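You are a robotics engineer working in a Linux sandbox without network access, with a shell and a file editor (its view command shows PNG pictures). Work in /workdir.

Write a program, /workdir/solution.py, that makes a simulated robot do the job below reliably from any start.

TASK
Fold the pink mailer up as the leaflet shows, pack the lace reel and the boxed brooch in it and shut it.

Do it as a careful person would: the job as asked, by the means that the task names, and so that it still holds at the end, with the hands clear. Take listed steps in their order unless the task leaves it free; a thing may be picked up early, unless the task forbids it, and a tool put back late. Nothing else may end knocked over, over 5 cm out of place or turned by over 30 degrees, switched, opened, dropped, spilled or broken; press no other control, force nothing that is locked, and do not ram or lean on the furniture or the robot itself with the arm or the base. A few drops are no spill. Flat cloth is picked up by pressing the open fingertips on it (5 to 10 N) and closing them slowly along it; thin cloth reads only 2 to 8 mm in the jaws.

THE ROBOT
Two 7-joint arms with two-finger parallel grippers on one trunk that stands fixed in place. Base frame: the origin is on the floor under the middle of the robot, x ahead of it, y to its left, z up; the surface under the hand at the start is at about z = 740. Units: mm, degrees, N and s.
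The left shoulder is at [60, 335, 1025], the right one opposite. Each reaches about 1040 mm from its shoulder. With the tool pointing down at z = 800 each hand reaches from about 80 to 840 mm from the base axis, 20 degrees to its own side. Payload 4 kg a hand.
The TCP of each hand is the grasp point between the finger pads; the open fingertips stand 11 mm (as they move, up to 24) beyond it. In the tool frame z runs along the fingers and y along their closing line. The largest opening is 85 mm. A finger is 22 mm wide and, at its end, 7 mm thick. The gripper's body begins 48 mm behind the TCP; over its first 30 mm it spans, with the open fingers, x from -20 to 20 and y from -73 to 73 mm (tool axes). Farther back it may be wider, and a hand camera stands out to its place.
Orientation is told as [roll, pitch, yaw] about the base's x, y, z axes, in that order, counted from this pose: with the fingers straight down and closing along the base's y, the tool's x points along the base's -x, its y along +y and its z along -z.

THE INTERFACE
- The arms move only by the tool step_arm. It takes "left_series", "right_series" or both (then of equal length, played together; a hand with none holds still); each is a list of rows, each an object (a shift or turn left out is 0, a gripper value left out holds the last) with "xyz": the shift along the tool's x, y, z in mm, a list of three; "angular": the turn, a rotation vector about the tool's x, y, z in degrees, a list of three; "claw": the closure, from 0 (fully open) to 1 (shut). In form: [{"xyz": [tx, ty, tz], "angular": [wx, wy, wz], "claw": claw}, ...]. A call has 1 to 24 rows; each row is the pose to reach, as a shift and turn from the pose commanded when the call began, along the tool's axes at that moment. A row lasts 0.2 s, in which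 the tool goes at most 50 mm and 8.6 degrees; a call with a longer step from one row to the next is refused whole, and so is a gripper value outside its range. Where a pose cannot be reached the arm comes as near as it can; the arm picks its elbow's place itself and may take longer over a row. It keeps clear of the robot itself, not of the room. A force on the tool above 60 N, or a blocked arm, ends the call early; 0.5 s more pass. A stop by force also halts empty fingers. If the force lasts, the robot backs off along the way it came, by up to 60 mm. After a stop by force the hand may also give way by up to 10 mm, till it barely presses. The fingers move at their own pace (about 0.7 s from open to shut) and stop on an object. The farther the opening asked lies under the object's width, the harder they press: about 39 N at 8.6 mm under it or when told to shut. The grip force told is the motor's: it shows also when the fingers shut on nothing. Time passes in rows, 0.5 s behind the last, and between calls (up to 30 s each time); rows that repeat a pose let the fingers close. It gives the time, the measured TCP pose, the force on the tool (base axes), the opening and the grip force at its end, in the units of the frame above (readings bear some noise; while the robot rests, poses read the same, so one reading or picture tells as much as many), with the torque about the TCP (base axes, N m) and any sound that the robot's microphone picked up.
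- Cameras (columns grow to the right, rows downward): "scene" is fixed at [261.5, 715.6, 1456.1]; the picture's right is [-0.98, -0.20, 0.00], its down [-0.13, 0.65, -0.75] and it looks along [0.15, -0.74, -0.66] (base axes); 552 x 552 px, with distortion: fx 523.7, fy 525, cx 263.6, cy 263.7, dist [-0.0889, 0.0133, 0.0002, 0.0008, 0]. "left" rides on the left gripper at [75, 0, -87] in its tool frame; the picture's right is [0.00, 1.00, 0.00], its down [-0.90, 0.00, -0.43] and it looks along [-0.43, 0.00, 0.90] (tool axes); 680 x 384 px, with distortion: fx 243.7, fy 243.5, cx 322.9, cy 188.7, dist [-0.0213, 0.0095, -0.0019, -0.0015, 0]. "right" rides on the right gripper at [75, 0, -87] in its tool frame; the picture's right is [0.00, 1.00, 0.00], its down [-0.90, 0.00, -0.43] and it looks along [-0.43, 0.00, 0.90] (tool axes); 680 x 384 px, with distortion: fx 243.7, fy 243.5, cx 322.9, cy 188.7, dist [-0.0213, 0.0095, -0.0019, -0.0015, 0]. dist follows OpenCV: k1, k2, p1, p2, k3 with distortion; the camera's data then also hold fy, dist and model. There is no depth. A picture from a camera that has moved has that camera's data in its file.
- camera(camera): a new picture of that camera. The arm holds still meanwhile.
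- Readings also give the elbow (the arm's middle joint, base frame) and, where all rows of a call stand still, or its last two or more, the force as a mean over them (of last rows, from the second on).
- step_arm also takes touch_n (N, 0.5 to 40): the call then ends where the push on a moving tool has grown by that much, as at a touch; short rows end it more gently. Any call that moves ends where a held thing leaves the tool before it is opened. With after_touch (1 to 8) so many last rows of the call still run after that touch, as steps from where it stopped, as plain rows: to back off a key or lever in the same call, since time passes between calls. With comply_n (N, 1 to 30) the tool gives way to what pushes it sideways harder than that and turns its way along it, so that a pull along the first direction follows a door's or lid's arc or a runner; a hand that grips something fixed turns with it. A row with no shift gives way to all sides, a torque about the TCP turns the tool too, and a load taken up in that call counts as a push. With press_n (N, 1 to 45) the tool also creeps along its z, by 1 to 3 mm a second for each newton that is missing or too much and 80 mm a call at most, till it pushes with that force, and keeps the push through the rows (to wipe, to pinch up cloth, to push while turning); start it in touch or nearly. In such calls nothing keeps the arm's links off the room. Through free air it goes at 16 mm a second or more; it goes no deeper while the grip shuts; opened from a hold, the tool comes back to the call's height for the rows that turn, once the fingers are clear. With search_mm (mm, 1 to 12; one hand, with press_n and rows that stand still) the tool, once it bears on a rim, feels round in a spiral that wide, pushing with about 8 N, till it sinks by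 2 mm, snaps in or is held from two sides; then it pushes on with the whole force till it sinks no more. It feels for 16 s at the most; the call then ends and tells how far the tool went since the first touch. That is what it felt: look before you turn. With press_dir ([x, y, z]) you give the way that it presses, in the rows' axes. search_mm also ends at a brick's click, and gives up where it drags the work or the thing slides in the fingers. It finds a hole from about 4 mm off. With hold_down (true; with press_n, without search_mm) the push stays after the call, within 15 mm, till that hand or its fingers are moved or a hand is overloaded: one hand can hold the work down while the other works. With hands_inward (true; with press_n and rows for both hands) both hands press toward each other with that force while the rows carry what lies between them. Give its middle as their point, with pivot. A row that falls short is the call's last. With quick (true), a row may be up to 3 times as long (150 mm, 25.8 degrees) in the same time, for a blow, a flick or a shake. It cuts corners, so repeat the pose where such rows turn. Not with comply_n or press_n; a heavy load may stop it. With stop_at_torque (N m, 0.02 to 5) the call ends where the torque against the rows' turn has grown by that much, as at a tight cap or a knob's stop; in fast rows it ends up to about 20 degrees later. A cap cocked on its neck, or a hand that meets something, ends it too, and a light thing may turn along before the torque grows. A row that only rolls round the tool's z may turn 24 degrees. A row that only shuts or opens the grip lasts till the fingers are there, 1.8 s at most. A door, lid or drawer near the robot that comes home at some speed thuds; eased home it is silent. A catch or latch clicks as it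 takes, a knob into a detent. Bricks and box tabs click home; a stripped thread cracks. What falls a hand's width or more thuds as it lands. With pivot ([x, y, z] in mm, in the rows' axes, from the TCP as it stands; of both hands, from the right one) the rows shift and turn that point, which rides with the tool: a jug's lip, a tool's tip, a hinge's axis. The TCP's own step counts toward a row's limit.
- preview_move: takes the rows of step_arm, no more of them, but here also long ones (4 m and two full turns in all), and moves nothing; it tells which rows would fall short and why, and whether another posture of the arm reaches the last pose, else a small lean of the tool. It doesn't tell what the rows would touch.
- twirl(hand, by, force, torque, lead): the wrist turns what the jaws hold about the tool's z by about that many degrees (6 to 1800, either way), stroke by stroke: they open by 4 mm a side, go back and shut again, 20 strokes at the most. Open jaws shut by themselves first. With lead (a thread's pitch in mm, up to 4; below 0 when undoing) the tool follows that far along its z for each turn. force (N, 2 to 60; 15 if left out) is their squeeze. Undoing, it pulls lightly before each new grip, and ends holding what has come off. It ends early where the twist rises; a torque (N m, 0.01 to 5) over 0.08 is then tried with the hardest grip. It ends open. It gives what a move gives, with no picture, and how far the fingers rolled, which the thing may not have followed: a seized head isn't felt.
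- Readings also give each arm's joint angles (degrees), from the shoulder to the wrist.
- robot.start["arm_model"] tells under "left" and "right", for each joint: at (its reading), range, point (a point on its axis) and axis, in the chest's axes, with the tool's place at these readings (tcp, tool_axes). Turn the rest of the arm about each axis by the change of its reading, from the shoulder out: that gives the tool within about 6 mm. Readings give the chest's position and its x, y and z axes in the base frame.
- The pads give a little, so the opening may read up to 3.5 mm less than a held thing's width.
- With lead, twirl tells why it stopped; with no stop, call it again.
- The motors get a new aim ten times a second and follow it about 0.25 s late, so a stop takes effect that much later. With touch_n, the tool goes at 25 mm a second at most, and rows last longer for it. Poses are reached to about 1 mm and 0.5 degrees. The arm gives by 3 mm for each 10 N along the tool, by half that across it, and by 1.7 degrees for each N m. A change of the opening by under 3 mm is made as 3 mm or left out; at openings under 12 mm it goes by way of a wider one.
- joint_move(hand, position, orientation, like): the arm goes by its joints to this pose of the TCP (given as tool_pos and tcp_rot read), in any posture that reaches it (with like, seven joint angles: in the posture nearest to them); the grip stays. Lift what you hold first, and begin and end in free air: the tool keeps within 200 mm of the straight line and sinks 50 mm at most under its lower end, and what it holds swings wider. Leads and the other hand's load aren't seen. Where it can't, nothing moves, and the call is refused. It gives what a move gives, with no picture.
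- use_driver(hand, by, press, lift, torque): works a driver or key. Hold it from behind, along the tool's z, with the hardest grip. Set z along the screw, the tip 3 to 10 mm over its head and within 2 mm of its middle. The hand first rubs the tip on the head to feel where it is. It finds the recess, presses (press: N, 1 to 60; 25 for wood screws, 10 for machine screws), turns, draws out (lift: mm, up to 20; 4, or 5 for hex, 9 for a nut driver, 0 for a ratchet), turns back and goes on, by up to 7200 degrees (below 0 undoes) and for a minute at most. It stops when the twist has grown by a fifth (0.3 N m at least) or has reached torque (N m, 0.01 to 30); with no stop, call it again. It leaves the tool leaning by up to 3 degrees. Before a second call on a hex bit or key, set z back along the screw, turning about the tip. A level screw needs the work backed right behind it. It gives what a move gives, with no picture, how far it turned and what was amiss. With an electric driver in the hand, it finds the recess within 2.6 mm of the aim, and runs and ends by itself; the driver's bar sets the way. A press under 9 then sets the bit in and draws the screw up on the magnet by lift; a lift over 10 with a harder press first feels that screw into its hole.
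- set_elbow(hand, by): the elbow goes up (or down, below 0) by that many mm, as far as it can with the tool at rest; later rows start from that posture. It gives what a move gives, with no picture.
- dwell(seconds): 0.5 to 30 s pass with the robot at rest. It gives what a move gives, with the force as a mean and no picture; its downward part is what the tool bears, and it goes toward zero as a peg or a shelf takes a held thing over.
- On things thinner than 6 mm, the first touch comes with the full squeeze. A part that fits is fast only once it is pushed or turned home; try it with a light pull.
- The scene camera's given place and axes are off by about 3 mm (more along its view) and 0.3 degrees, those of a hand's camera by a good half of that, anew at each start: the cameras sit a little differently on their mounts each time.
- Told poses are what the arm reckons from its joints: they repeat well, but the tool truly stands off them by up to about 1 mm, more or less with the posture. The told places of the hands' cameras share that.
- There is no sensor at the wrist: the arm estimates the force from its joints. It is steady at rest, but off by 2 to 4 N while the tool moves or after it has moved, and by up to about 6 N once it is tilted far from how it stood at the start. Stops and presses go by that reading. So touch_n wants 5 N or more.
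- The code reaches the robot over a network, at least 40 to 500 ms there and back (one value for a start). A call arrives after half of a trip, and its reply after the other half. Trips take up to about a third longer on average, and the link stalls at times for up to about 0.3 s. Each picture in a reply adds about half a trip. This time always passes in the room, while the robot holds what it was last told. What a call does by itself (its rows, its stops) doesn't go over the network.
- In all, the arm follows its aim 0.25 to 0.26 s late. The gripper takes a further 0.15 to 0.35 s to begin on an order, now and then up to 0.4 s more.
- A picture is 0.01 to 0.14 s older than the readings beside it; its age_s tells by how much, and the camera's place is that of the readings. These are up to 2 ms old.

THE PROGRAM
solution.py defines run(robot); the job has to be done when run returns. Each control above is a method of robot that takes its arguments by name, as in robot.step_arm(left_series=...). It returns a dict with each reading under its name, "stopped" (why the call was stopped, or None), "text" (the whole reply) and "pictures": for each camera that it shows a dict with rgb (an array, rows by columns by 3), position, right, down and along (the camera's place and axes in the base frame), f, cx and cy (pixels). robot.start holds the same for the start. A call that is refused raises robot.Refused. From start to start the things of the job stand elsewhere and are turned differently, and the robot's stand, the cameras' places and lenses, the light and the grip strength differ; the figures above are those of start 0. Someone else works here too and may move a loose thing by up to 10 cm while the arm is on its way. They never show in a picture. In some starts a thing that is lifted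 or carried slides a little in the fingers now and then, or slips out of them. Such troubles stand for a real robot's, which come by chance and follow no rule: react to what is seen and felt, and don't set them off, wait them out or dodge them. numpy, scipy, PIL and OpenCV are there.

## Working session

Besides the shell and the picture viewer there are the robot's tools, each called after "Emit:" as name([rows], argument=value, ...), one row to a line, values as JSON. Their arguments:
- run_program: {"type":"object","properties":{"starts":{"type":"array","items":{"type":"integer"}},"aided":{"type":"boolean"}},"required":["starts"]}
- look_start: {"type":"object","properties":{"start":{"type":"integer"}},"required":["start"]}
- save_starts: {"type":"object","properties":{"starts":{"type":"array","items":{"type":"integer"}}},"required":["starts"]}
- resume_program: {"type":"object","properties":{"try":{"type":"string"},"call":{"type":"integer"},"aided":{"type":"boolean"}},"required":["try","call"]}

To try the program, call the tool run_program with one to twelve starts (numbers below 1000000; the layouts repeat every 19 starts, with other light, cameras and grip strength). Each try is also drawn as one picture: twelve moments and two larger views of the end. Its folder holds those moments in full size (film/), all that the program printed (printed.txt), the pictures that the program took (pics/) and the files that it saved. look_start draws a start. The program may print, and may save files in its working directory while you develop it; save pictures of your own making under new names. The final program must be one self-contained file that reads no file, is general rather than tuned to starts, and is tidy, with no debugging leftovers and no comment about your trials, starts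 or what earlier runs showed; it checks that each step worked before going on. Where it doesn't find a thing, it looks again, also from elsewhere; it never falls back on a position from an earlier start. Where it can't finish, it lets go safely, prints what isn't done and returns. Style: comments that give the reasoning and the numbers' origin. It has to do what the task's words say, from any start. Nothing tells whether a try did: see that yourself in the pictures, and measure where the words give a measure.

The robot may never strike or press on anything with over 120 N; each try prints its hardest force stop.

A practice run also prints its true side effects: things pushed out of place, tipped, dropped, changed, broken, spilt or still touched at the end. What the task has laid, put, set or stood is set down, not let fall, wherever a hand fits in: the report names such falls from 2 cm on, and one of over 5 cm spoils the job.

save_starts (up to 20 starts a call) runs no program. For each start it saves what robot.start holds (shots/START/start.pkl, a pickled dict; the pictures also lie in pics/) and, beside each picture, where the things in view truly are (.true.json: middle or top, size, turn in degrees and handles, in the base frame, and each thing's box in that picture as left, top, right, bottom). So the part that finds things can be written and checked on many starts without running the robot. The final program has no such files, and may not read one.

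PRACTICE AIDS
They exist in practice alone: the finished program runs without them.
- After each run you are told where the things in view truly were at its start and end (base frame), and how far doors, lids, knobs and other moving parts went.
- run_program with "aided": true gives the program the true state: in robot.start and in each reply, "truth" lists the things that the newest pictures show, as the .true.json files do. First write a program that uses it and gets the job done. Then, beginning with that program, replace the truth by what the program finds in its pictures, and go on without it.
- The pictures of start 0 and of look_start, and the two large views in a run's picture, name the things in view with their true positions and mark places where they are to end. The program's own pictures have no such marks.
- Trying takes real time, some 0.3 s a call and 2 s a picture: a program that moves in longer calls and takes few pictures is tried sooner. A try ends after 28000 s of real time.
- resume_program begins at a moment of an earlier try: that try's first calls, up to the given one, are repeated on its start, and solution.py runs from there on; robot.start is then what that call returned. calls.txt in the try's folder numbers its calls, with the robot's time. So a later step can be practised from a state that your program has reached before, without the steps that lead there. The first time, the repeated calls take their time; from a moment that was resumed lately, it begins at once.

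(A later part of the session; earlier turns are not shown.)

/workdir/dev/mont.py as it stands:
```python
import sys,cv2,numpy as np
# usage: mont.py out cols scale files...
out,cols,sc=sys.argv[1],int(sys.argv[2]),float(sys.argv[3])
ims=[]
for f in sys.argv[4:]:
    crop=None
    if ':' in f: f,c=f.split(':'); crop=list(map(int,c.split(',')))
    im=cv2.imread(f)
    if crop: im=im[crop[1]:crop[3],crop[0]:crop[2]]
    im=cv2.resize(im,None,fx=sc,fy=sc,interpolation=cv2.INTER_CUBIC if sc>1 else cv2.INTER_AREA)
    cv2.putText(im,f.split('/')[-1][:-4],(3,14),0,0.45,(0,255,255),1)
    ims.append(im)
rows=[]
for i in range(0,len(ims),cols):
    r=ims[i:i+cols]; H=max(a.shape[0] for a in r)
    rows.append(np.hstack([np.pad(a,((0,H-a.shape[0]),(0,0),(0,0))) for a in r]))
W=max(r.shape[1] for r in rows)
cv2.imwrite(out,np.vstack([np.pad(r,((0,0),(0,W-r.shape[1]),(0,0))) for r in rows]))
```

View /workdir/runs/052_start7/film.png

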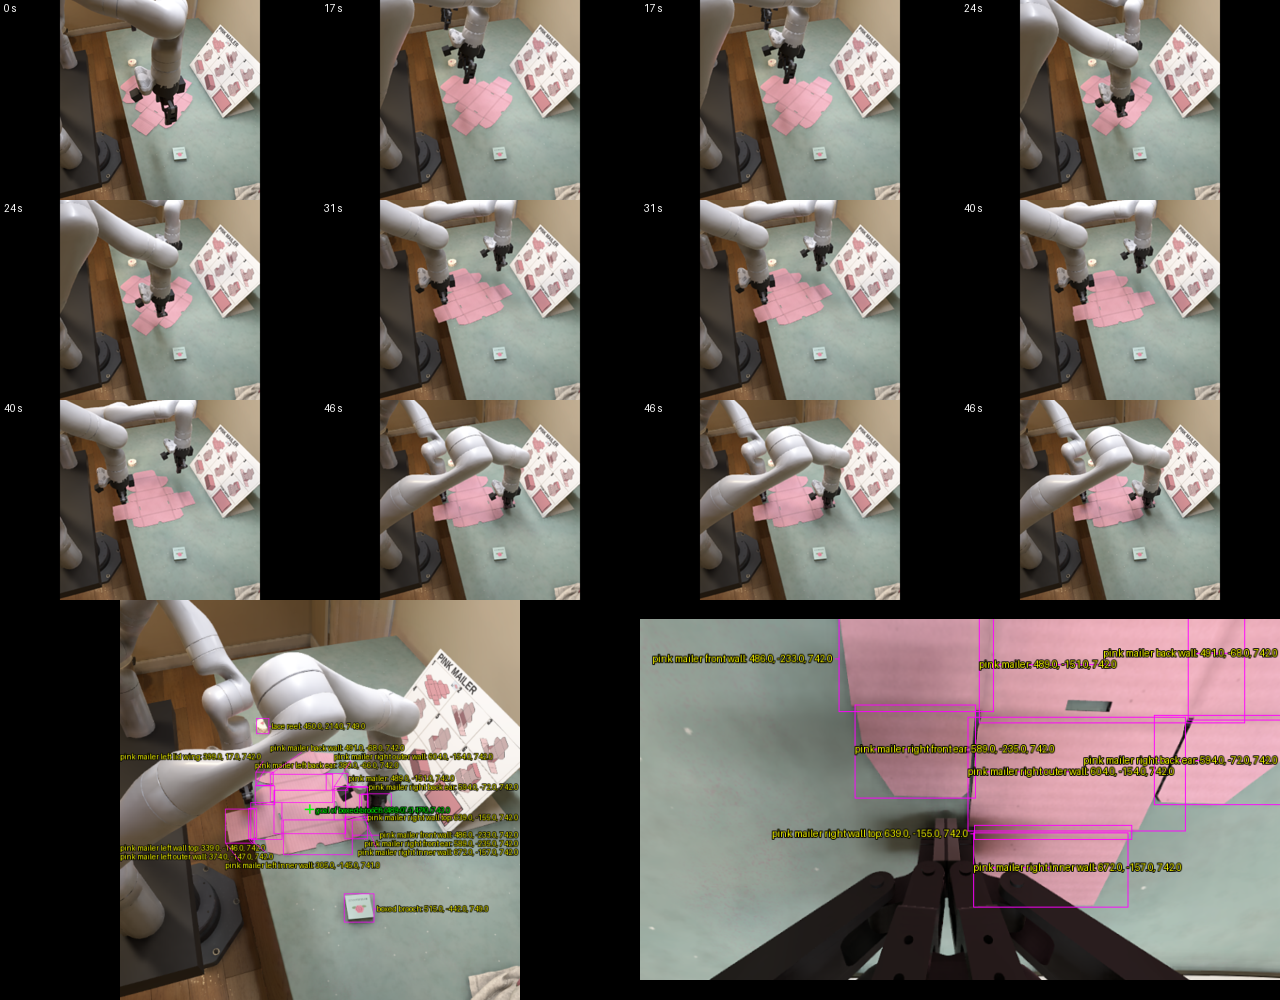

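```bash
cd /workdir; python3 dev/mont.py v/m.png 2 1 runs/052_start2/pics/00[3467]_*.png runs/052_start7/pics/01[25]_*.png
```

```text
(no output)
```

View /workdir/v/m.png

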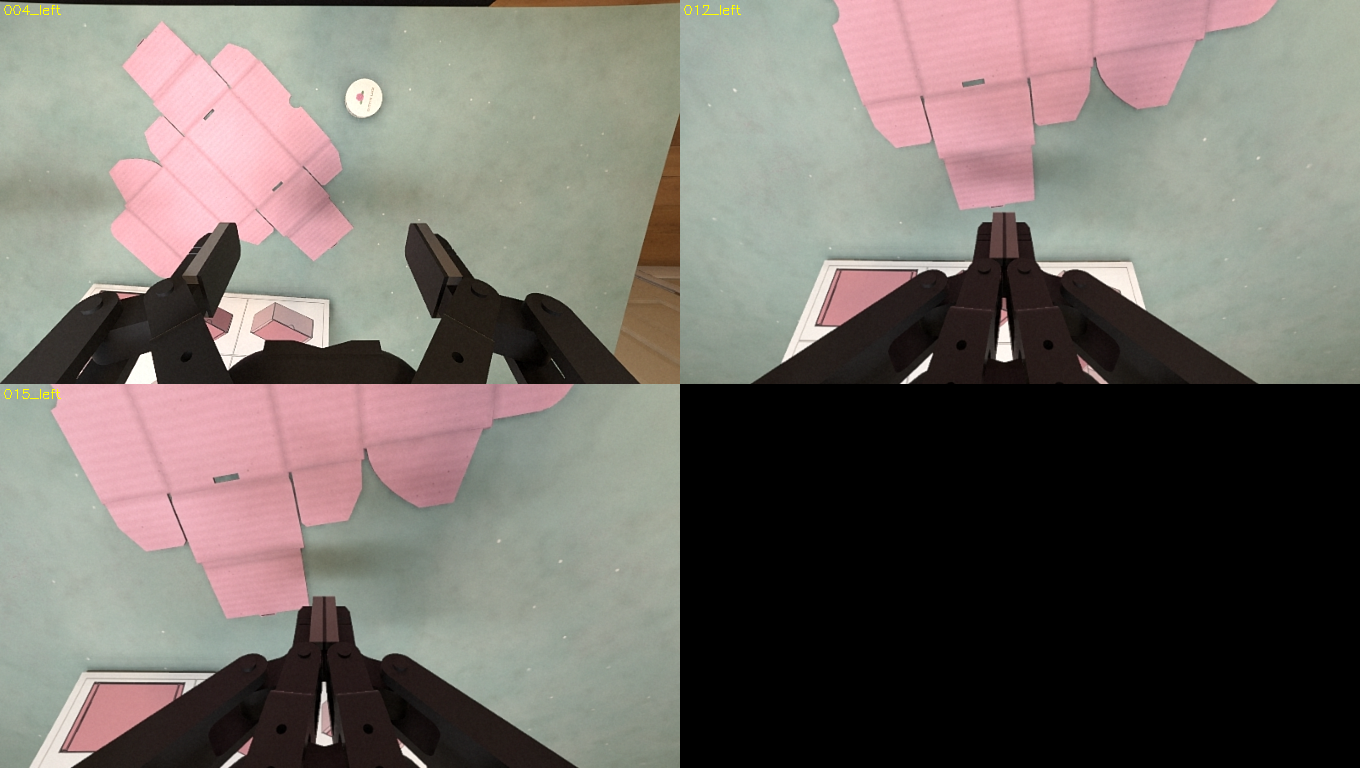

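```bash
cd /workdir && cat src/p1_geom.py && cat src/p2_vision.py
```

```text
import re

import cv2
import numpy as np
from scipy.spatial.transform import Rotation

# ---------------------------------------------------------------------------------------------
# Geometry. Units are mm, degrees, N and s. A side s is +1 for the left and -1 for the right.
# ---------------------------------------------------------------------------------------------

LEFT, RIGHT = 1, -1
HAND = {LEFT: 'left', RIGHT: 'right'}
TABLE_Z = 740.0
DOWN = np.diag([-1.0, 1.0, -1.0])  # the tool's axes with the fingers straight down
TIP = 24.0                         # the shut fingertips stand this far beyond the TCP
# Corners of the shut fingertips from their middle: 22 x 14 at the end, 22 x 26 from 6 mm back.
TIP_CORNERS = np.array([(i * 11, j * y, z) for i in (1, -1) for j in (1, -1)
                        for y, z in ((7, 0), (13, -6))], float)


def vec(*a):
    return np.array(a, float)


def sin(a):
    return np.sin(np.radians(a))


def cos(a):
    return np.cos(np.radians(a))


def wrap(a, period=360.0):
    return (a + period / 2) % period - period / 2


def rx(a):
    return np.array([[1, 0, 0], [0, cos(a), -sin(a)], [0, sin(a), cos(a)]])


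def ry(a):
    return np.array([[cos(a), 0, sin(a)], [0, 1, 0], [-sin(a), 0, cos(a)]])


def rz(a):
    return np.array([[cos(a), -sin(a), 0], [sin(a), cos(a), 0], [0, 0, 1]])


def from_side(s, rise, roll=0, swing=0):
    """Tool axes of a hand that comes from its own side and points `rise` below the level.

    With roll 0 the camera is on top and the jaws close along x; with roll 90 the camera is
    toward the robot. A swing above 0 turns the fingers toward the robot.
    """
    axes = rz(swing) @ rx(-rise) @ ry(-roll) @ np.array([[0, 1, 0], [0, 0, 1], [1, 0, 0.0]])
    mirror = np.diag([1.0, -1.0, 1.0])
    return axes if s == RIGHT else mirror @ axes @ mirror


def tip_reach(gap):
    """How far the fingertips stand beyond the TCP: they swing on links, 24 mm shut to 11 open."""
    return TIP - 30.3 * (0.997 - np.sqrt(1 - ((gap / 2 + 4.5) / 57.15) ** 2))


def beside(point, normal, axes):
    """Middle of the shut fingertips when they touch the face with this point and outward normal."""
    return point + normal * np.max(-(TIP_CORNERS @ axes.T) @ normal)


def wrist_room(s, waypoint):
    """Distance of the wrist's centre (309.5 mm behind the TCP) from the shoulder. The elbow's
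    range doesn't let it under 243 mm."""
    return np.linalg.norm(waypoint[0] - 309.5 * waypoint[1][:, 2] - vec(60, s * 335, 1025))


class Frame:
    """A place on the table with a heading. The mailer's has its origin under the middle of the
    base panel and its x toward the lid."""

    def __init__(self, x, y, yaw):
        self.x, self.y, self.yaw = float(x), float(y), float(yaw)
        self.origin, self.axes = vec(x, y, TABLE_Z), rz(yaw)

    def point(self, p):
        return self.origin + np.asarray(p, float) @ self.axes.T

    def local(self, p):
        return (np.asarray(p, float) - self.origin) @ self.axes

    def tip(self, p, axes, gap=0, at=(0, 0, TIP)):
        """Waypoint (TCP, tool axes, opening) that puts the tool's point `at` on this frame's p."""
        axes = self.axes @ axes
        return self.point(p) - axes @ vec(*at), axes, gap

    def touch(self, p, normal, axes):
        """Waypoint with the shut fingertips against the face through p with this outward normal."""
        return self.tip(beside(vec(*p), vec(*normal), axes), axes)

    def shifted(self, x, y, yaw=0):
        return Frame(*self.point((x, y, 0))[:2], self.yaw + yaw)

    def offset(self, other):
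        """Distance and difference of heading to another frame."""
        return np.hypot(self.x - other.x, self.y - other.y), abs(wrap(self.yaw - other.yaw))


# ---------------------------------------------------------------------------------------------
# The mailer's pattern, measured on rectified pictures of the flat blank.
# ---------------------------------------------------------------------------------------------

CARD = 2.8        # thickness; the creases lie at half of it
END_X = 51.6      # creases of the front and the back wall
SIDE_Y = 83.2     # creases of the side walls
EAR_Y = 79.8      # creases of the ears
WING_Y = 72.0     # creases of the lid's wings
RIM = 63.2        # height of the lid's crease once the back wall stands
LID = 99.4        # from the lid's crease to the tuck flap's


def make_pattern():
    """name -> (parent, point on the crease, crease axis, outline on the flat blank)."""
    def strip(x0, x1, y):
        return [(x0, -y), (x1, -y), (x1, y), (x0, y)]

    ear = [(54.5, EAR_Y), (112, EAR_Y), (111, 103.5), (96.5, 128), (58.5, 128), (54.5, 124)]
    wing = [(116.5, WING_Y), (121, 90), (131, 105), (143, 117), (157, 127), (187, 127), (206, WING_Y)]
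    tuck = [(214.2, 69), (255, 69), (266, 64), (270.4, 53)]
    pattern = {
        'base': (None, None, None, strip(-END_X, END_X, SIDE_Y)),
        'front': ('base', (-END_X, 0), (0, 1), strip(-113.5, -END_X, EAR_Y)),
        'back': ('base', (END_X, 0), (0, -1), strip(END_X, 114.8, EAR_Y)),
        'lid': ('back', (114.8, 0), (0, -1), strip(114.8, 214.2, WING_Y)),
        'tuck': ('lid', (214.2, 0), (0, -1), tuck + [(x, -y) for x, y in tuck[::-1]]),
    }
    for s in HAND:
        for name, parent, crease, outline in (
                ('back ear', 'back', EAR_Y, ear),
                ('front ear', 'front', EAR_Y, [(-x, y) for x, y in ear]),
                ('wing', 'lid', WING_Y, wing),
                ('outer', 'base', SIDE_Y, [(-53, SIDE_Y), (53, SIDE_Y), (53, 146.3), (-53, 146.3)]),
                ('top', ('outer', s), 146.3, [(-49, 146.3), (49, 146.3), (49, 153), (-49, 153)]),
                ('inner', ('top', s), 153, [(-48.5, 153), (48.5, 153), (46, 214.5), (-46, 214.5)])):
            pattern[name, s] = (parent, (0, s * crease), (s, 0), [(x, s * y) for x, y in outline])
    return pattern


PATTERN = make_pattern()


def fold(angles):
    """name -> (rotation, shift) from the flat blank to the mailer's frame at these crease angles."""
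    placed = {'base': (np.eye(3), vec(0, 0, CARD / 2))}
    for name, (parent, point, axis, _) in PATTERN.items():
        if parent is not None:
            turn, shift = placed[parent]
            angle = angles.get(name, 0.0)
            bend, point = rx(axis[0] * angle) @ ry(axis[1] * angle), vec(*point, 0)
            placed[name] = (turn @ bend, shift + turn @ (point - bend @ point))
    return placed


def along_outline(outline, step):
    """Points round a polygon, about `step` apart, corners included."""
    corners = np.array(outline, float)
    return np.vstack([np.linspace(a, b, int(np.linalg.norm(b - a) / step) + 1, endpoint=False)
                      for a, b in zip(corners, np.roll(corners, -1, 0))])


# The rims of both faces of each panel, which is all that a silhouette can be made of.
RIMS = [(name, np.c_[points, np.full(len(points), z)])
        for name, points in ((n, along_outline(p[3], 4.0)) for n, p in PATTERN.items())
        for z in (CARD / 2, -CARD / 2)]


def rim_points(frame, angles):
    placed = fold(angles)
    return frame.point(np.vstack([p @ placed[n][0].T + placed[n][1] for n, p in RIMS]))


# ---------------------------------------------------------------------------------------------
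# Vision
# ---------------------------------------------------------------------------------------------

class View:
    """A picture with its camera. Colours are judged against the green of the table top in the
    same picture, since exposure and colour cast differ between cameras."""

    def __init__(self, picture, mount=np.zeros(6)):
        self.told = (np.asarray(picture['position'], float),
                     np.array([picture[k] for k in ('right', 'down', 'along')], float))
        self.remount(mount)
        self.focal = vec(picture['f'], picture.get('fy', picture['f']))
        self.centre = vec(picture['cx'], picture['cy'])
        self.lens = picture.get('dist', np.zeros(5))
        self.rgb = cv2.GaussianBlur(np.asarray(picture['rgb'], np.float32), (0, 0), 0.7)
        red, self.green, blue = np.moveaxis(self.rgb, -1, 0)
        # The table is the greenest large thing in any view; the grippers are darker than 45.
        lit = self.green > min(45, np.median(self.green))
        ratio = red / (self.green + 1)
        table = np.median(self.rgb[lit & (ratio <= np.percentile(ratio[lit], 5) + 0.08)], 0) + 1
        # Zero on the table in light or shade, and linear in the pixel, so blur doesn't shift edges.
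        self.red = red - self.green * float(table[0] / table[1])
        self.redness = self.red / (self.green + 10)
        yellowness = (self.green * float(table[2] / table[1]) - blue) / (self.green + 10)
        # Redness is 0 +- 0.04 on the table, about 0.15 on white and 0.35 or more on the card (less
        # where red is overexposed). The wooden floor is as red as the card, but much yellower.
        self.table = (self.redness < 0.075) & (self.green > 0.33 * table[1])
        self.pink = ((self.redness > np.where(red > 240, 0.1, 0.22)) & (red > 0.4 * table[0])
                     & (yellowness < 0.1 * self.redness))

    def remount(self, mount):
        """Correct the told place by a shift along and a turn about the camera's own axes."""
        self.position = self.told[0] + mount[:3] @ self.told[1]
        self.axes = rx(mount[3]) @ ry(mount[4]) @ rz(mount[5]) @ self.told[1]

    def project(self, points):
        """Pixels of base-frame points; those behind the camera land far outside the picture."""
        p = (np.asarray(points, float) - self.position) @ self.axes.T
        x, y = np.moveaxis(p[..., :2] / np.maximum(p[..., 2:], 5.0), -1, 0)
        k1, k2, p1, p2, k3 = self.lens
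        r2 = x * x + y * y
        near = np.minimum(1.0, 3.0 / (r2 + 1e-9))  # the lens model ends at the picture's corners
        r2 = r2 * near
        radial = 1 + r2 * (k1 + r2 * (k2 + r2 * k3))
        u = x * radial + 2 * p1 * x * y * near + p2 * (r2 + 2 * x * x * near)
        v = y * radial + p1 * (r2 + 2 * y * y * near) + 2 * p2 * x * y * near
        return np.clip(np.stack([u, v], -1) * self.focal + self.centre, -8000, 8000)

    def sample(self, image, pixels):
        """The image at these pixels (a 2-d array of them); 0 outside the picture."""
        return cv2.remap(np.asarray(image, np.float32), pixels.astype(np.float32), None, cv2.INTER_LINEAR)

    def plan(self, image, x, y, z):
        """The image as it lies on the level plane at height z, at these grids of x and y."""
        return self.sample(image, self.project(np.dstack([x, y, np.full(x.shape, z)])))


def silhouette(view, pixels):
    """Which of the rim's pixels lie on the mailer's silhouette, and their outward normals."""
    height, width = view.green.shape
    mask = np.zeros((2 * height, 2 * width), np.uint8)  # twice as fine: an edge is 2 pixels wide
    rings = np.split(pixels, np.cumsum([len(p) for _, p in RIMS])[:-1])
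    for upper, lower in zip(rings[::2], rings[1::2]):
        hull = cv2.convexHull(np.round(16 * np.vstack([upper, lower])).astype(np.int32))
        cv2.fillConvexPoly(mask, hull, 1, shift=3)
    tangent = np.vstack([np.roll(r, -1, 0) - np.roll(r, 1, 0) for r in rings])
    normal = tangent[:, ::-1] * (1, -1) / (np.linalg.norm(tangent, axis=1, keepdims=True) + 1e-9)
    steps = vec(-4, -0.8, 0.8, 4)[:, None]
    covered = view.sample(mask, 2 * (pixels[:, None] + steps * normal[:, None])) > 0.5
    flip = ~covered[:, :2].any(1) & covered[:, 2]
    edge = flip | ~covered[:, 2:].any(1) & covered[:, 1]
    edge &= (pixels > 4).all(1) & (pixels < (width - 5, height - 5)).all(1)
    normal[flip] *= -1
    return np.flatnonzero(edge), normal[edge]


def card_edges(view, pixels, normals, reach):
    """For each pixel, how far along its normal the nearest step from card to table lies (else nan)."""
    steps = np.arange(-reach - 3, reach + 3.01, 0.5)
    line = pixels[:, None] + steps[:, None] * normals[:, None]
    red, pink, table = (view.sample(image, line) for image in (view.red, view.pink, view.table))
    # The step is where the profile crosses the mean of its values 2.5 pixels to either side.
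    excess = red[:, 5:-5] - (red[:, :-10] + red[:, 10:]) / 2
    clean = (pink[:, :-10] > 0.5) & (table[:, 10:] > 0.5)
    crossing = clean[:, :-1] & (excess[:, :-1] >= 0) & (excess[:, 1:] < 0)
    where = steps[5:-6] + 0.5 * excess[:, :-1] / np.maximum(excess[:, :-1] - excess[:, 1:], 1e-6)
    where = np.where(crossing, where, np.inf)
    nearest = where[np.arange(len(where)), np.abs(where).argmin(1)]
    return np.where(np.isfinite(nearest), nearest, np.nan)


def fit_outline(views, draw, guess, spread, reaches=(14, 10, 7, 4, 3, 2, 2)):
    """Fit parameters so that the mailer's silhouette lies on the edges between card and table.

    draw(parameters) gives the rim's pixels in each view; guess and spread are the prior; reaches
    are the search widths in pixels. Returns parameters, their spread and the number of points hit.
    """
    prior, p = np.diag(1 / np.square(spread)), guess.copy()
    for reach in reaches:
        moved = [draw(p + step) for step in 0.1 * np.eye(len(p))]
        slopes, misses = [np.zeros((0, len(p)))], [np.zeros(0)]
        for k, (view, pixels) in enumerate(zip(views, draw(p))):
            index, normals = silhouette(view, pixels)
            if len(index):
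                misses.append(card_edges(view, pixels[index], normals, reach))
                slopes.append(np.stack([((m[k] - pixels)[index] * normals).sum(1) / 0.1 for m in moved], 1))
        slopes, misses = np.vstack(slopes), np.concatenate(misses)
        slopes, misses = slopes[~np.isnan(misses)], misses[~np.isnan(misses)]
        step = np.zeros(len(p))
        for _ in range(6):  # Cauchy weights; neighbours on an edge count as a quarter each
            weight = 0.25 / (1 + ((misses - slopes @ step) / (0.3 * reach)) ** 2)
            information = slopes.T @ (weight[:, None] * slopes) + prior
            step = np.linalg.solve(information, slopes.T @ (weight * misses) + prior @ (guess - p))
        p += step
    return p, np.sqrt(np.diag(np.linalg.inv(information))), int((np.abs(misses - slopes @ step) < 1).sum())


class Sighting:
    """The mailer's place, and the angles of the creases in `free` (name -> spread), from pictures."""

    def __init__(self, views, frame, angles, free=None, spread=(10, 10, 5)):
        free = free or {}

        def draw(p):
            points = rim_points(Frame(*p[:3]), {**angles, **dict(zip(free, p[3:]))})
            return [view.project(points) for view in views]

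        guess = vec(frame.x, frame.y, frame.yaw, *(angles.get(name, 0) for name in free))
        p, spread, self.support = fit_outline(views, draw, guess, vec(*spread, *free.values()))
        self.frame = Frame(*p[:3])
        self.angles = {**angles, **dict(zip(free, p[3:]))}
        self.spread = dict(zip(['x', 'y', 'yaw', *free], spread))


def calibrate(views, frame):
    """The hand cameras' mounts and the flat blank's place, from views (side -> list) taken with
    different turns of the wrists: a mount's error turns with the wrist, and the blank stays."""
    def mounts(p):
        return {LEFT: p[3:9], RIGHT: p[9:15]}

    def draw(p):
        points = rim_points(Frame(*p[:3]), {})
        for s in HAND:
            for view in views[s]:
                view.remount(mounts(p)[s])
        return [view.project(points) for s in HAND for view in views[s]]

    mount_spread = [2.0] * 3 + [0.2] * 3  # as the robot's description gives it
    p, _, support = fit_outline([view for s in HAND for view in views[s]], draw,
                                vec(frame.x, frame.y, frame.yaw, *[0] * 12), vec(10, 10, 5, *2 * mount_spread))
    return mounts(p), Frame(*p[:3]), support


def table_grid(step):
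    """x and y of a grid over all of the table that the hands can reach."""
    return np.meshgrid(np.arange(100, 900, step), np.arange(-700, 700, step), indexing='ij')


def find_blank(views):
    """Rough place of the flat blank: its outline is matched with a plan of card against table."""
    step, half = 5.0, 62
    x, y = table_grid(step)
    plan = np.clip(sum(v.plan(1.0 * v.pink - v.table, x, y, TABLE_Z + CARD) for v in views), -1, 1)
    plan = np.pad(plan, half)
    best = (-np.inf, None)
    for yaw in range(0, 360, 4):
        shape = np.zeros((2 * half + 1, 2 * half + 1), np.float32)
        for _, _, _, outline in PATTERN.values():
            corners = np.array(outline, float) @ rz(yaw)[:2, :2].T / step + half
            cv2.fillConvexPoly(shape, np.round(8 * corners[:, ::-1]).astype(np.int32), 1, shift=3)
        shape = 2 * shape - cv2.dilate(shape, np.ones((11, 11)))  # card +1, a band round it -1
        score = cv2.matchTemplate(plan, shape, cv2.TM_CCORR) / np.abs(shape).sum()
        cell = np.unravel_index(score.argmax(), score.shape)
        if score[cell] > best[0]:
            best = (score[cell], Frame(x[cell], y[cell], wrap(yaw)))
    return best[1] if best[0] > 0.5 else None


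def find_table_edge(views):
    """x of the table's near edge as a line (slope, intercept) over y, from views straight above it."""
    x, y = table_grid(2.0)
    found = []
    for view in views:
        top = view.plan(view.table, x, y, TABLE_Z) > 0.5
        # Pieces of the table are large; stray greenish spots on the floor or the stand are not.
        _, labels, stats, _ = cv2.connectedComponentsWithStats(
            cv2.morphologyEx(top.astype(np.uint8), cv2.MORPH_OPEN, np.ones((7, 7))))
        top = (labels > 0) & (stats[labels, cv2.CC_STAT_AREA] > 6000)
        beyond = view.plan(~view.pink, x, y, TABLE_Z) > 0.5  # in view, and not the card's overhang
        found += [(y[i, j], x[i, j]) for j, i in enumerate(top.argmax(0))
                  if i >= 8 and beyond[i - 8:i - 2, j].all() and abs(y[i, j] - view.position[1]) < 350]
    if len(found) < 80:
        return None
    y, x = np.array(found).T
    near = np.abs(x - np.percentile(x, 30)) < 20
    for width in (10, 5, 3):
        line = np.polyfit(y[near], x[near], 1)
        near = np.abs(np.polyval(line, y) - x) < width
        if near.sum() < 80:
            return None
    return line


ITEM_WIDTH, ITEM_HEIGHT = 54.0, 18.0  # both the reel and the brooch's box
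ITEM_SCORE = 0.55                     # their outlines score 0.65 to 0.9, anything else under 0.45


def fit_item(view, x, y, z, shape, reach=14):
    """(score, Frame) of the 'round' or 'square' top at height z near x, y. Both tops are lighter
    than their sides, the table and the card; a score of 1 is a strong step all round."""
    margin = reach + 42
    gx, gy = np.meshgrid(x + np.arange(-margin, margin + 1), y + np.arange(-margin, margin + 1), indexing='ij')
    light = np.log(cv2.GaussianBlur(view.plan(view.green, gx, gy, z), (0, 0), 0.8) + 10)
    slope = np.stack(np.gradient(light))
    slope /= np.linalg.norm(slope, axis=0) + 0.02  # so that a shadow's edge can't outweigh the rest
    if shape == 'round':
        normals = np.c_[cos(np.arange(0, 360, 5)), sin(np.arange(0, 360, 5))]
        points, yaws = ITEM_WIDTH / 2 * normals, [0]
    else:
        normals = np.repeat([(1, 0), (0, 1), (-1, 0), (0, -1)], 18, 0)
        points = ITEM_WIDTH / 2 * normals + np.tile(np.linspace(-24, 24, 18), 4)[:, None] * normals[:, ::-1]
        yaws = range(-45, 45, 2)
    best = (-1.0, None)
    for yaw in yaws:
        turn = rz(yaw)[:2, :2].T
        corners = np.round(points @ turn).astype(int) + 42
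        score = sum(-np.tensordot(n, slope[:, i:i + 2 * reach + 1, j:j + 2 * reach + 1], 1)
                    for (i, j), n in zip(corners, normals @ turn)) / len(points)
        i, j = np.unravel_index(score.argmax(), score.shape)
        if score[i, j] > best[0]:
            best = (score[i, j], Frame(x + i - reach, y + j - reach, yaw))
    return best


def find_items(views):
    """shape -> Frame of the reel and the brooch's box where they lie on the table. Both bear a
    small rose, and unlike the leaflet's drawings they have bare table round them."""
    def ring(inner, outer):
        radius = np.hypot(*np.mgrid[-outer:outer + 1:2, -outer:outer + 1:2])
        inside = (radius >= inner) & (radius <= outer)
        return inside / inside.sum()

    x, y = table_grid(2.0)
    z = TABLE_Z + ITEM_HEIGHT
    best = {}
    for view in views:
        red = view.plan(np.clip(view.redness, 0, 0.8) * (view.green > 45), x, y, z)
        rose = cv2.filter2D(red, -1, ring(0, 4)) - cv2.filter2D(red, -1, ring(14, 18))
        bare = cv2.filter2D(view.plan(view.table, x, y, z), -1, ring(44, 60))
        card = cv2.filter2D(view.plan(view.pink, x, y, z), -1, ring(34, 40))
        peak = (rose > 0.1) & (rose == cv2.dilate(rose, np.ones((21, 21))))
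        for i, j in np.argwhere(peak & (bare > 0.3) & (card < 0.3)):
            score, place, shape = max(((*fit_item(view, x[i, j], y[i, j], z, shape), shape)
                                       for shape in ('round', 'square')), key=lambda fit: fit[0])
            if score > best.get(shape, (ITEM_SCORE,))[0]:
                best[shape] = (score, place)
    return {shape: place for shape, (_, place) in best.items()}
```

```bash
cd /workdir && cat src/p3_arms.py && cat src/p4_job.py && cat dev/build.py dev/harness.py
```

```text
# ---------------------------------------------------------------------------------------------
# Arms
# ---------------------------------------------------------------------------------------------

class Failed(Exception):
    """A step didn't work and can't be put right."""


class Slipped(Exception):
    """The thing being carried has left the jaws."""


class Arms:
    """Moves by absolute waypoints (TCP, tool axes, opening); a None in one keeps the last value."""

    def __init__(self, robot):
        self.robot, self.now = robot, robot.start
        self.aim = {s: self.pose(s) for s in HAND}  # the commanded poses, which rows count from
        self.mounts = {s: np.zeros(6) for s in HAND}
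        self.clicks = 0

    def pose(self, s):
        turn = Rotation.from_euler('xyz', self.now[HAND[s] + '_tcp_rot'], degrees=True)
        return vec(*self.now[HAND[s] + '_tool_pos']), turn.as_matrix() @ DOWN

    def force(self, s):
        return vec(*self.now[HAND[s] + '_force'])

    def gap(self, s):
        return self.now[HAND[s] + '_finger_gap']

    def settle(self, s):
        """In free air the measured pose is the commanded one."""
        self.aim[s] = self.pose(s)

    def note(self, reply):
        self.now = reply
        self.clicks += str(reply.get('heard', '')).count('click')

    def view(self, s):
        return View(self.robot.camera(camera=HAND[s])['pictures'][HAND[s]], self.mounts[s])

    def wait(self, seconds):
        self.note(self.robot.dwell(seconds=seconds))

    def grip(self, s, gap):
        """In a call of its own, so that the fingers are there before the arm goes on."""
        self.move({s: [(None, None, gap)] * 2})

    def press(self, s, newtons, rows=3, hold=True):
        """Bear straight down; with hold the push stays while the other hand works."""
        position, axes = self.aim[s]
        self.play({s: [(position, axes, None)] * rows}, press_n=newtons, hold_down=hold,
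                  press_dir=(axes.T @ vec(0, 0, -1)).tolist())
        position, axes = self.pose(s)
        self.aim[s] = position - vec(0, 0, newtons / 3), axes  # the arm gives 3 mm for 10 N

    def move(self, paths, mm=45, deg=8.4, **options):
        """Play each hand's waypoints together, leg by leg, at most mm and deg to a row of 0.2 s.
        Returns False if a touch ended the move."""
        rows = {s: [] for s in paths}
        last = dict(self.aim)
        for k in range(max(map(len, paths.values()))):
            legs, count = {}, 1
            for s, path in paths.items():
                position, axes, gap = path[min(k, len(path) - 1)]
                position = last[s][0] if position is None else position
                axes = last[s][1] if axes is None else axes
                shift, turn = position - last[s][0], Rotation.from_matrix(last[s][1].T @ axes).as_rotvec()
                legs[s], last[s] = (*last[s], shift, turn, gap), (position, axes)
                size = max(np.linalg.norm(shift) / mm, np.degrees(np.linalg.norm(turn)) / deg)
                count = max(count, int(np.ceil(size - 1e-6)))
            for s, (position, axes, shift, turn, gap) in legs.items():
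                rows[s] += [(position + f * shift, axes @ Rotation.from_rotvec(f * turn).as_matrix(), gap)
                            for f in np.arange(1, count + 1) / count]
        return self.play(rows, **options)

    def play(self, rows, carrying=False, **options):
        for first in range(0, max(map(len, rows.values())), 24):
            series = {}
            for s, path in rows.items():
                origin, start = self.aim[s]
                series[HAND[s] + '_series'] = [
                    {'xyz': ((position - origin) @ start).tolist(),
                     'angular': Rotation.from_matrix(start.T @ axes).as_rotvec(degrees=True).tolist(),
                     **({} if gap is None else {'claw': float(np.clip(1 - gap / 85, 0, 1))})}
                    for position, axes, gap in path[first:first + 24]]
                self.aim[s] = path[first:first + 24][-1][:2]
            self.note(self.robot.step_arm(**series, **options))
            stopped = self.now['stopped']
            if stopped:
                for s in rows:
                    self.settle(s)
                if 'held thing' in stopped and carrying:
                    raise Slipped
                if 'held thing' in stopped:  # only a flap that has passed between the jaws
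                    row = re.search(r'row (\d+)', stopped)
                    first += int(row.group(1)) - 1 if row else 0
                    return self.move({s: path[first:] for s, path in rows.items()}, **options)
                if 'touch_n' in options:
                    return False
                raise Failed('a move was stopped: ' + stopped)
            if 'press_n' not in options and any(np.linalg.norm(self.pose(s)[0] - self.aim[s][0]) > 25 for s in rows):
                raise Failed('a hand did not get where it was sent')
        return True

    def take_posture(self, s, waypoint, joints):
        position, axes, _ = waypoint
        turn = Rotation.from_matrix(axes @ DOWN.T).as_euler('xyz', degrees=True)
        self.note(self.robot.joint_move(hand=HAND[s], position=position.tolist(),
                                        orientation=turn.tolist(), like=list(joints)))
        self.settle(s)


# ---------------------------------------------------------------------------------------------
# The job
#
# A crease gives at about 0.16 N m and springs back to 0.52 (at once) or 0.59 (held for a few
# seconds) of the angle that it was bent to; friction lets it rest up to 14 degrees below that.
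# So flaps that have to stay square by themselves are bent to 160 or 170 degrees. The mailer weighs
# next to nothing: one hand always holds it down while the other folds.
# ---------------------------------------------------------------------------------------------

UP = (0, 0, 1)
POSTURE = (-10, 22, -42, 85, 18, 80, 144)  # the elbow up and outside; the arms mirror each other
PIVOT = 45         # x of the centre of the smallest circle round the blank (radius 235)
OVERHANG_X = 84    # base's middle behind the table's edge: the front wall overhangs by 30 mm
ROOM = 258         # wanted wrist_room


class Job:
    def __init__(self, robot):
        self.arms = Arms(robot)
        self.start_views = [View(picture) for picture in robot.start['pictures'].values()]
        self.frame = None      # the mailer's place
        self.angles = {}       # its creases, as last seen or expected
        self.edge = None       # the table's near edge
        self.items = {}        # shape -> Frame
        self.lifter = RIGHT    # the hand that lifts the front edge; the other one holds

    # -- Looking --------------------------------------------------------------------------------

    def sight(self, sides, free=None, spread=(10, 10, 5)):
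        """Update the mailer's place and the free creases from these hands' cameras."""
        seen = Sighting([self.arms.view(s) for s in sides], self.frame, self.angles, free, spread)
        if seen.support < 60:
            raise Failed('the mailer is not seen where it should be')
        self.frame, self.angles = seen.frame, seen.angles
        return seen

    def survey(self):
        """Find the blank, the table's edge and the two things."""
        arms = self.arms
        views, blank = list(self.start_views), None
        for x, y in ((430, 200), (520, 330), (370, 300), (560, 150)):
            # Pitched back, the cameras look almost straight down and see the edge too.
            posts = {s: (vec(x, s * y, 1030), ry(15) @ DOWN, 85) for s in HAND}
            flipped = [s for s in HAND if arms.now[HAND[s] + '_joint angles'][6] < 0]
            arms.move({s: [(vec(x, arms.pose(s)[0][1], 1030), None, 85) if s in flipped else posts[s]] for s in HAND})
            for s in flipped:  # from that posture the last joint would run into its stop
                arms.take_posture(s, posts[s], POSTURE)
            above = [arms.view(s) for s in HAND]
            views += above
            blank = find_blank(above) or find_blank(views)
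            self.edge = find_table_edge(above) if self.edge is None else self.edge
            self.items = {**self.items, **find_items(above)}
            if len(self.items) < 2:
                self.items = {**find_items(self.start_views), **self.items}
            if blank and self.edge is not None and len(self.items) == 2:
                self.frame = Sighting(above, blank, {}).frame
                return
        raise Failed('the blank, the table edge, the reel or the brooch was not found')

    # -- Bringing the blank to the table's edge ---------------------------------------------------

    @staticmethod
    def corner(frame, sx, sy, clearance, z):
        """Waypoint with the upright fingertips in the notch between an ear and a side wall."""
        axes = frame.axes.T @ DOWN
        half = (TIP_CORNERS[::2] @ axes.T).max(0)
        return frame.tip((sx * (53 + half[0] + clearance), sy * (128 + half[1] + clearance), z), axes)

    def plan_stroke(self, goal):
        """(corners by side, frames to pass) of the stroke that turns the blank nearest to the goal.

        Two fingers in opposite notches cage the blank. It is first slid to where it can turn
        clear of the things and with both fingers over the table, and then turned."""
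        turning = goal.shifted(PIVOT + 30, 0)
        yaw = wrap(self.frame.yaw - goal.yaw)

        def between(a, b):
            count = int(max(a.offset(b)[0] / 22, a.offset(b)[1] / 6)) + 1
            return [Frame(a.x + f * (b.x - a.x), a.y + f * (b.y - a.y), a.yaw + f * wrap(b.yaw - a.yaw))
                    .shifted(-PIVOT, 0) for f in np.arange(1, count + 1) / count]

        def possible(corners, frames):
            for frame in frames:
                at = {s: self.corner(frame, *corners[s], 1.5, 0) for s in HAND}
                if at[LEFT][0][1] - at[RIGHT][0][1] < 100 or any(
                        wrist_room(s, at[s]) < ROOM or at[s][0][0] < np.polyval(self.edge, at[s][0][1]) + 8
                        for s in HAND):
                    return False
            return True

        start = self.frame.shifted(PIVOT, 0)
        via = turning.shifted(0, 0, yaw) if abs(yaw) > 12 else start
        for left in np.linspace(0, yaw, int(abs(yaw) / 3) + 2)[:-1]:
            end = turning.shifted(0, 0, left) if left else goal.shifted(PIVOT, 0)
            frames = between(start, via) + between(via, end)
            for sx, sy in ((-self.lifter, 1), (self.lifter, 1), (1, -1), (-1, -1)):
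                corners = {LEFT: (sx, sy), RIGHT: (-sx, -sy)}
                if possible(corners, [self.frame] + frames):
                    return corners, frames
        raise Failed('the hands cannot reach round the blank')

    def sight_blank(self):
        """Look at the flat blank with both cameras, and search for it if it has been moved."""
        views = {s: self.arms.view(s) for s in HAND}
        both = list(views.values())
        guesses = [self.frame] + [frame for frame in [find_blank(both)] if frame]
        seen = max((Sighting(both, frame, {}) for frame in guesses), key=lambda seen: seen.support)
        if seen.support < 150:
            self.survey()
        else:
            self.frame = seen.frame
        return views

    def place_blank(self):
        """Slide the blank between the two things, with its front wall over the table's edge:
        card this thin can't be got hold of on the bare top."""
        arms = self.arms
        ys = np.arange(-200, 201, 2.0)
        room = np.min([np.abs(ys - item.y) for item in self.items.values()], 0)
        y = ys[np.argmax(np.minimum(room, 320) - 0.2 * np.abs(ys))]
        self.lifter = RIGHT if y > 0 else LEFT  # the far hand, which has room for its wrist
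        # The blank trails the fingers by about 5 mm.
        goal = Frame(np.polyval(self.edge, y) + OVERHANG_X, y, -np.degrees(np.arctan(self.edge[0])))
        for _ in range(8):
            corners, frames = self.plan_stroke(goal.shifted(-3, 0))
            before = self.frame
            arms.move({s: [self.corner(before, *corners[s], 9, 110)] for s in HAND})
            self.sight_blank()
            if self.frame.offset(before)[0] > 15 or self.frame.offset(before)[1] > 6:
                continue
            corners, frames = self.plan_stroke(goal.shifted(-3, 0))
            stops = [(self.frame, 9, 60), (self.frame, 9, 8), (self.frame, 9, -0.5), (self.frame, 5, -0.5),
                     (self.frame, 1.5, -0.5), *[(frame, 1.5, -0.5) for frame in frames],
                     (frames[-1], 1.5, -0.5), (frames[-1], 9, 0), (frames[-1], 9, 30), (frames[-1], 9, 150)]
            arms.move({s: [self.corner(f, *corners[s], clearance, z) for f, clearance, z in stops] for s in HAND})
            self.frame = frames[-1]
            views = self.sight_blank()
            x, y, _ = goal.local(self.frame.origin)
            if abs(x) < 8 and abs(y) < 15 and self.frame.offset(goal)[1] < 5:
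                return self.calibrate_cameras(views)
        raise Failed('the blank could not be brought to the table edge')

    def calibrate_cameras(self, views):
        """The folds need the mailer's place to about 1.5 mm; a camera's mount alone is off by more."""
        arms = self.arms
        arms.move({s: [self.frame.tip((20, s * 170, 130), from_side(s, 50))] for s in HAND})
        mounts, frame, support = calibrate({s: [views[s], arms.view(s)] for s in HAND}, self.frame)
        if support < 400:
            raise Failed('the blank is not seen well enough')
        arms.mounts, self.frame = mounts, frame

"""build.py steps(comma list | a..b) [run_dir state_name] [+extra.py]   or   build.py final"""
import sys,glob,pickle,base64,re
args=[a for a in sys.argv[1:] if not a.startswith('+')]; extra=''.join(open(a[1:]).read() for a in sys.argv[1:] if a.startswith('+'))
src=''.join(open(f).read() for f in sorted(glob.glob('/workdir/src/p*.py')))
if args[0]=='final':
    open('/workdir/solution.py','w').write(src.rstrip()+'\n'); sys.exit()
steps=args[0].split(',')
if '..' in args[0]:
    order=re.findall(r'\(Job\.(\w+),',src); a,b=args[0].split('..'); steps=order[order.index(a) if a else 0:order.index(b)+1 if b else None]
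n,st=0,None
if len(args)>1:
    d=glob.glob('/workdir/runs/%s*'%args[1])[0]; S=pickle.load(open(d+'/states.pkl','rb')); n,st=S[args[2] if len(args)>2 else steps[0] if steps[0] in S else 'end']
    st=base64.b64encode(st).decode(); print('resume',d.split('/')[-1],'call',n)
open('/workdir/solution.py','w').write(src+open('/workdir/dev/harness.py').read()+extra+'\nRUN_STEPS=%r\nFIRST_CALL=%d\nSTATE=%r\n'%(steps,n,st))
print(steps)

# ======================= development harness (not part of the final program) =======================
import pickle, sys, traceback, time as _time, base64
np.set_printoptions(suppress=True, precision=1, linewidth=250)
_LOG = open('log.txt', 'w')
def log(*a): print(*a, file=_LOG, flush=True)
TRUTH, RECORD = {}, []
SHORT = {'front':'fw','back':'bw','lid':'l','tuck':'tf','back ear':'be','front ear':'fe','wing':'lw','outer':'ow','top':'wt','inner':'iw'}
def short(n): return SHORT[n] if isinstance(n,str) else ('l' if n[1]>0 else 'r')+SHORT[n[0]]
def true_angles(): return {''.join(w[0] for w in n.split()[2:]): t['now'] for n, t in TRUTH.items() if 'now' in t}
def true_pose():
    m = TRUTH.get('pink mailer')
    return None if not m else vec(m['centre'][0], m['centre'][1], wrap(m['yaw'] + 90))
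class Spy:
    def __init__(s, robot, n0): s.r, s.start, s.Refused, s.n, s.arms, s.prev = robot, robot.start, robot.Refused, n0, None, {}; s.see(robot.start)
    def see(s, o):
        for t in o.get('truth') or []: TRUTH[t['name']] = t
    def __getattr__(s, name):
        def call(**kw):
            o = getattr(s.r, name)(**kw); s.n += 1; s.see(o)
            fr = [f for f in traceback.extract_stack()[:-1] if f.name not in ('move','play','view','<listcomp>','<dictcomp>','sight','wait','grip','press','call')][-1]
            if name == 'camera':
                RECORD.append((s.n, kw['camera'], {k: dict(v) for k, v in TRUTH.items()})); return o
            A = true_angles(); ch = ' '.join('%s=%.0f' % (k, v) for k, v in sorted(A.items()) if abs(v - s.prev.get(k, 0)) >= 1.5)
            s.prev.update({k: v for k, v in A.items() if abs(v - s.prev.get(k, 0)) >= 1.5})
            txt = ''
            for h in HAND:
                if HAND[h] + '_series' in kw or name != 'step_arm':
                    e = np.linalg.norm(vec(*o[HAND[h] + '_tool_pos']) - s.arms.aim[h][0])
                    txt += ' %s F%s e%.0f g%.0f' % (HAND[h][0], np.round(o[HAND[h] + '_force']).astype(int), e, o[HAND[h] + '_finger_gap'])
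                    if wrist_room(h, s.arms.aim[h]) < 256: txt += ' NEAR'
            m = TRUTH.get('pink mailer'); tp = true_pose()
            log('%d t%.0f %s:%d%s' % (s.n, o['time'], fr.name[:12], fr.lineno, txt), '' if tp is None else '[%d %d %d t%d]' % (*tp, m.get('tilt', 0)), ch,
                ('HEARD %s' % o['heard']) if o.get('heard') else '', ('STOP %s' % o['stopped'][:80]) if o.get('stopped') else '')
            return o
        return call
def describe(job, seen):
    tp, A = true_pose(), true_angles(); f = seen.frame
    e = vec(f.x, f.y, f.yaw) - (0 if tp is None else tp); e[2] = wrap(e[2])
    log('   sight', e, '+-', vec(*[seen.spread[k] for k in ('x','y','yaw')]), 'n%d' % seen.support,
        ' '.join('%s %.0f(%.0f)' % (short(k), seen.angles[k], A.get(short(k), np.nan)) for k in seen.spread if k not in ('x','y','yaw')))
_sight = Job.sight
def sight(self, *a, **k):
    RECORD.append(('sight', (self.frame.x, self.frame.y, self.frame.yaw), dict(self.angles), a, k, dict(self.arms.mounts)))
    seen = _sight(self, *a, **k); describe(self, seen); return seen
Job.sight = sight
def state(job):
    F = lambda f: f and (f.x, f.y, f.yaw)
    d = {k: v for k, v in job.__dict__.items() if k not in ('arms', 'start_views', 'frame', 'items')}
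    return dict(d, frame=F(job.frame), items={k: F(v) for k, v in job.items.items()}, aim=dict(job.arms.aim), mounts=job.arms.mounts, clicks=job.arms.clicks)
def restore(job, d):
    d = dict(d); job.arms.aim, job.arms.mounts, job.arms.clicks = d.pop('aim'), d.pop('mounts'), d.pop('clicks')
    job.frame = Frame(*d.pop('frame')); job.items = {k: Frame(*v) for k, v in d.pop('items').items()}; job.__dict__.update(d)
def run(robot):
    spy = Spy(robot, FIRST_CALL); job = Job(spy); spy.arms = job.arms; STATES = {}
    if STATE: restore(job, pickle.loads(base64.b64decode(STATE)))
    try:
        for name in RUN_STEPS:
            STATES[name] = (spy.n, pickle.dumps(state(job), 2)); pickle.dump(STATES, open('states.pkl', 'wb'))
            getattr(job, name)()
            tp = true_pose(); f = job.frame
            log('== %s done; call %d; frame %s err %s' % (name, spy.n, vec(f.x, f.y, f.yaw), None if tp is None else vec(f.x, f.y, f.yaw) - tp))
            if name == 'survey': log('   edge', job.edge * (57, 1), {k: vec(v.x, v.y, v.yaw) for k, v in job.items.items()})
            if name == 'place_blank': log('   mounts', job.arms.mounts, 'lifter', job.lifter)
        STATES['end'] = (spy.n, pickle.dumps(state(job), 2)); pickle.dump(STATES, open('states.pkl', 'wb'))
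        log('ALL DONE', ' '.join('%s=%.0f' % kv for kv in sorted(true_angles().items())))
    except Exception:
        log(traceback.format_exc()[-700:]); print('FAILED', sys.exc_info()[1])
    pickle.dump(RECORD, open('record.pkl', 'wb'))
```

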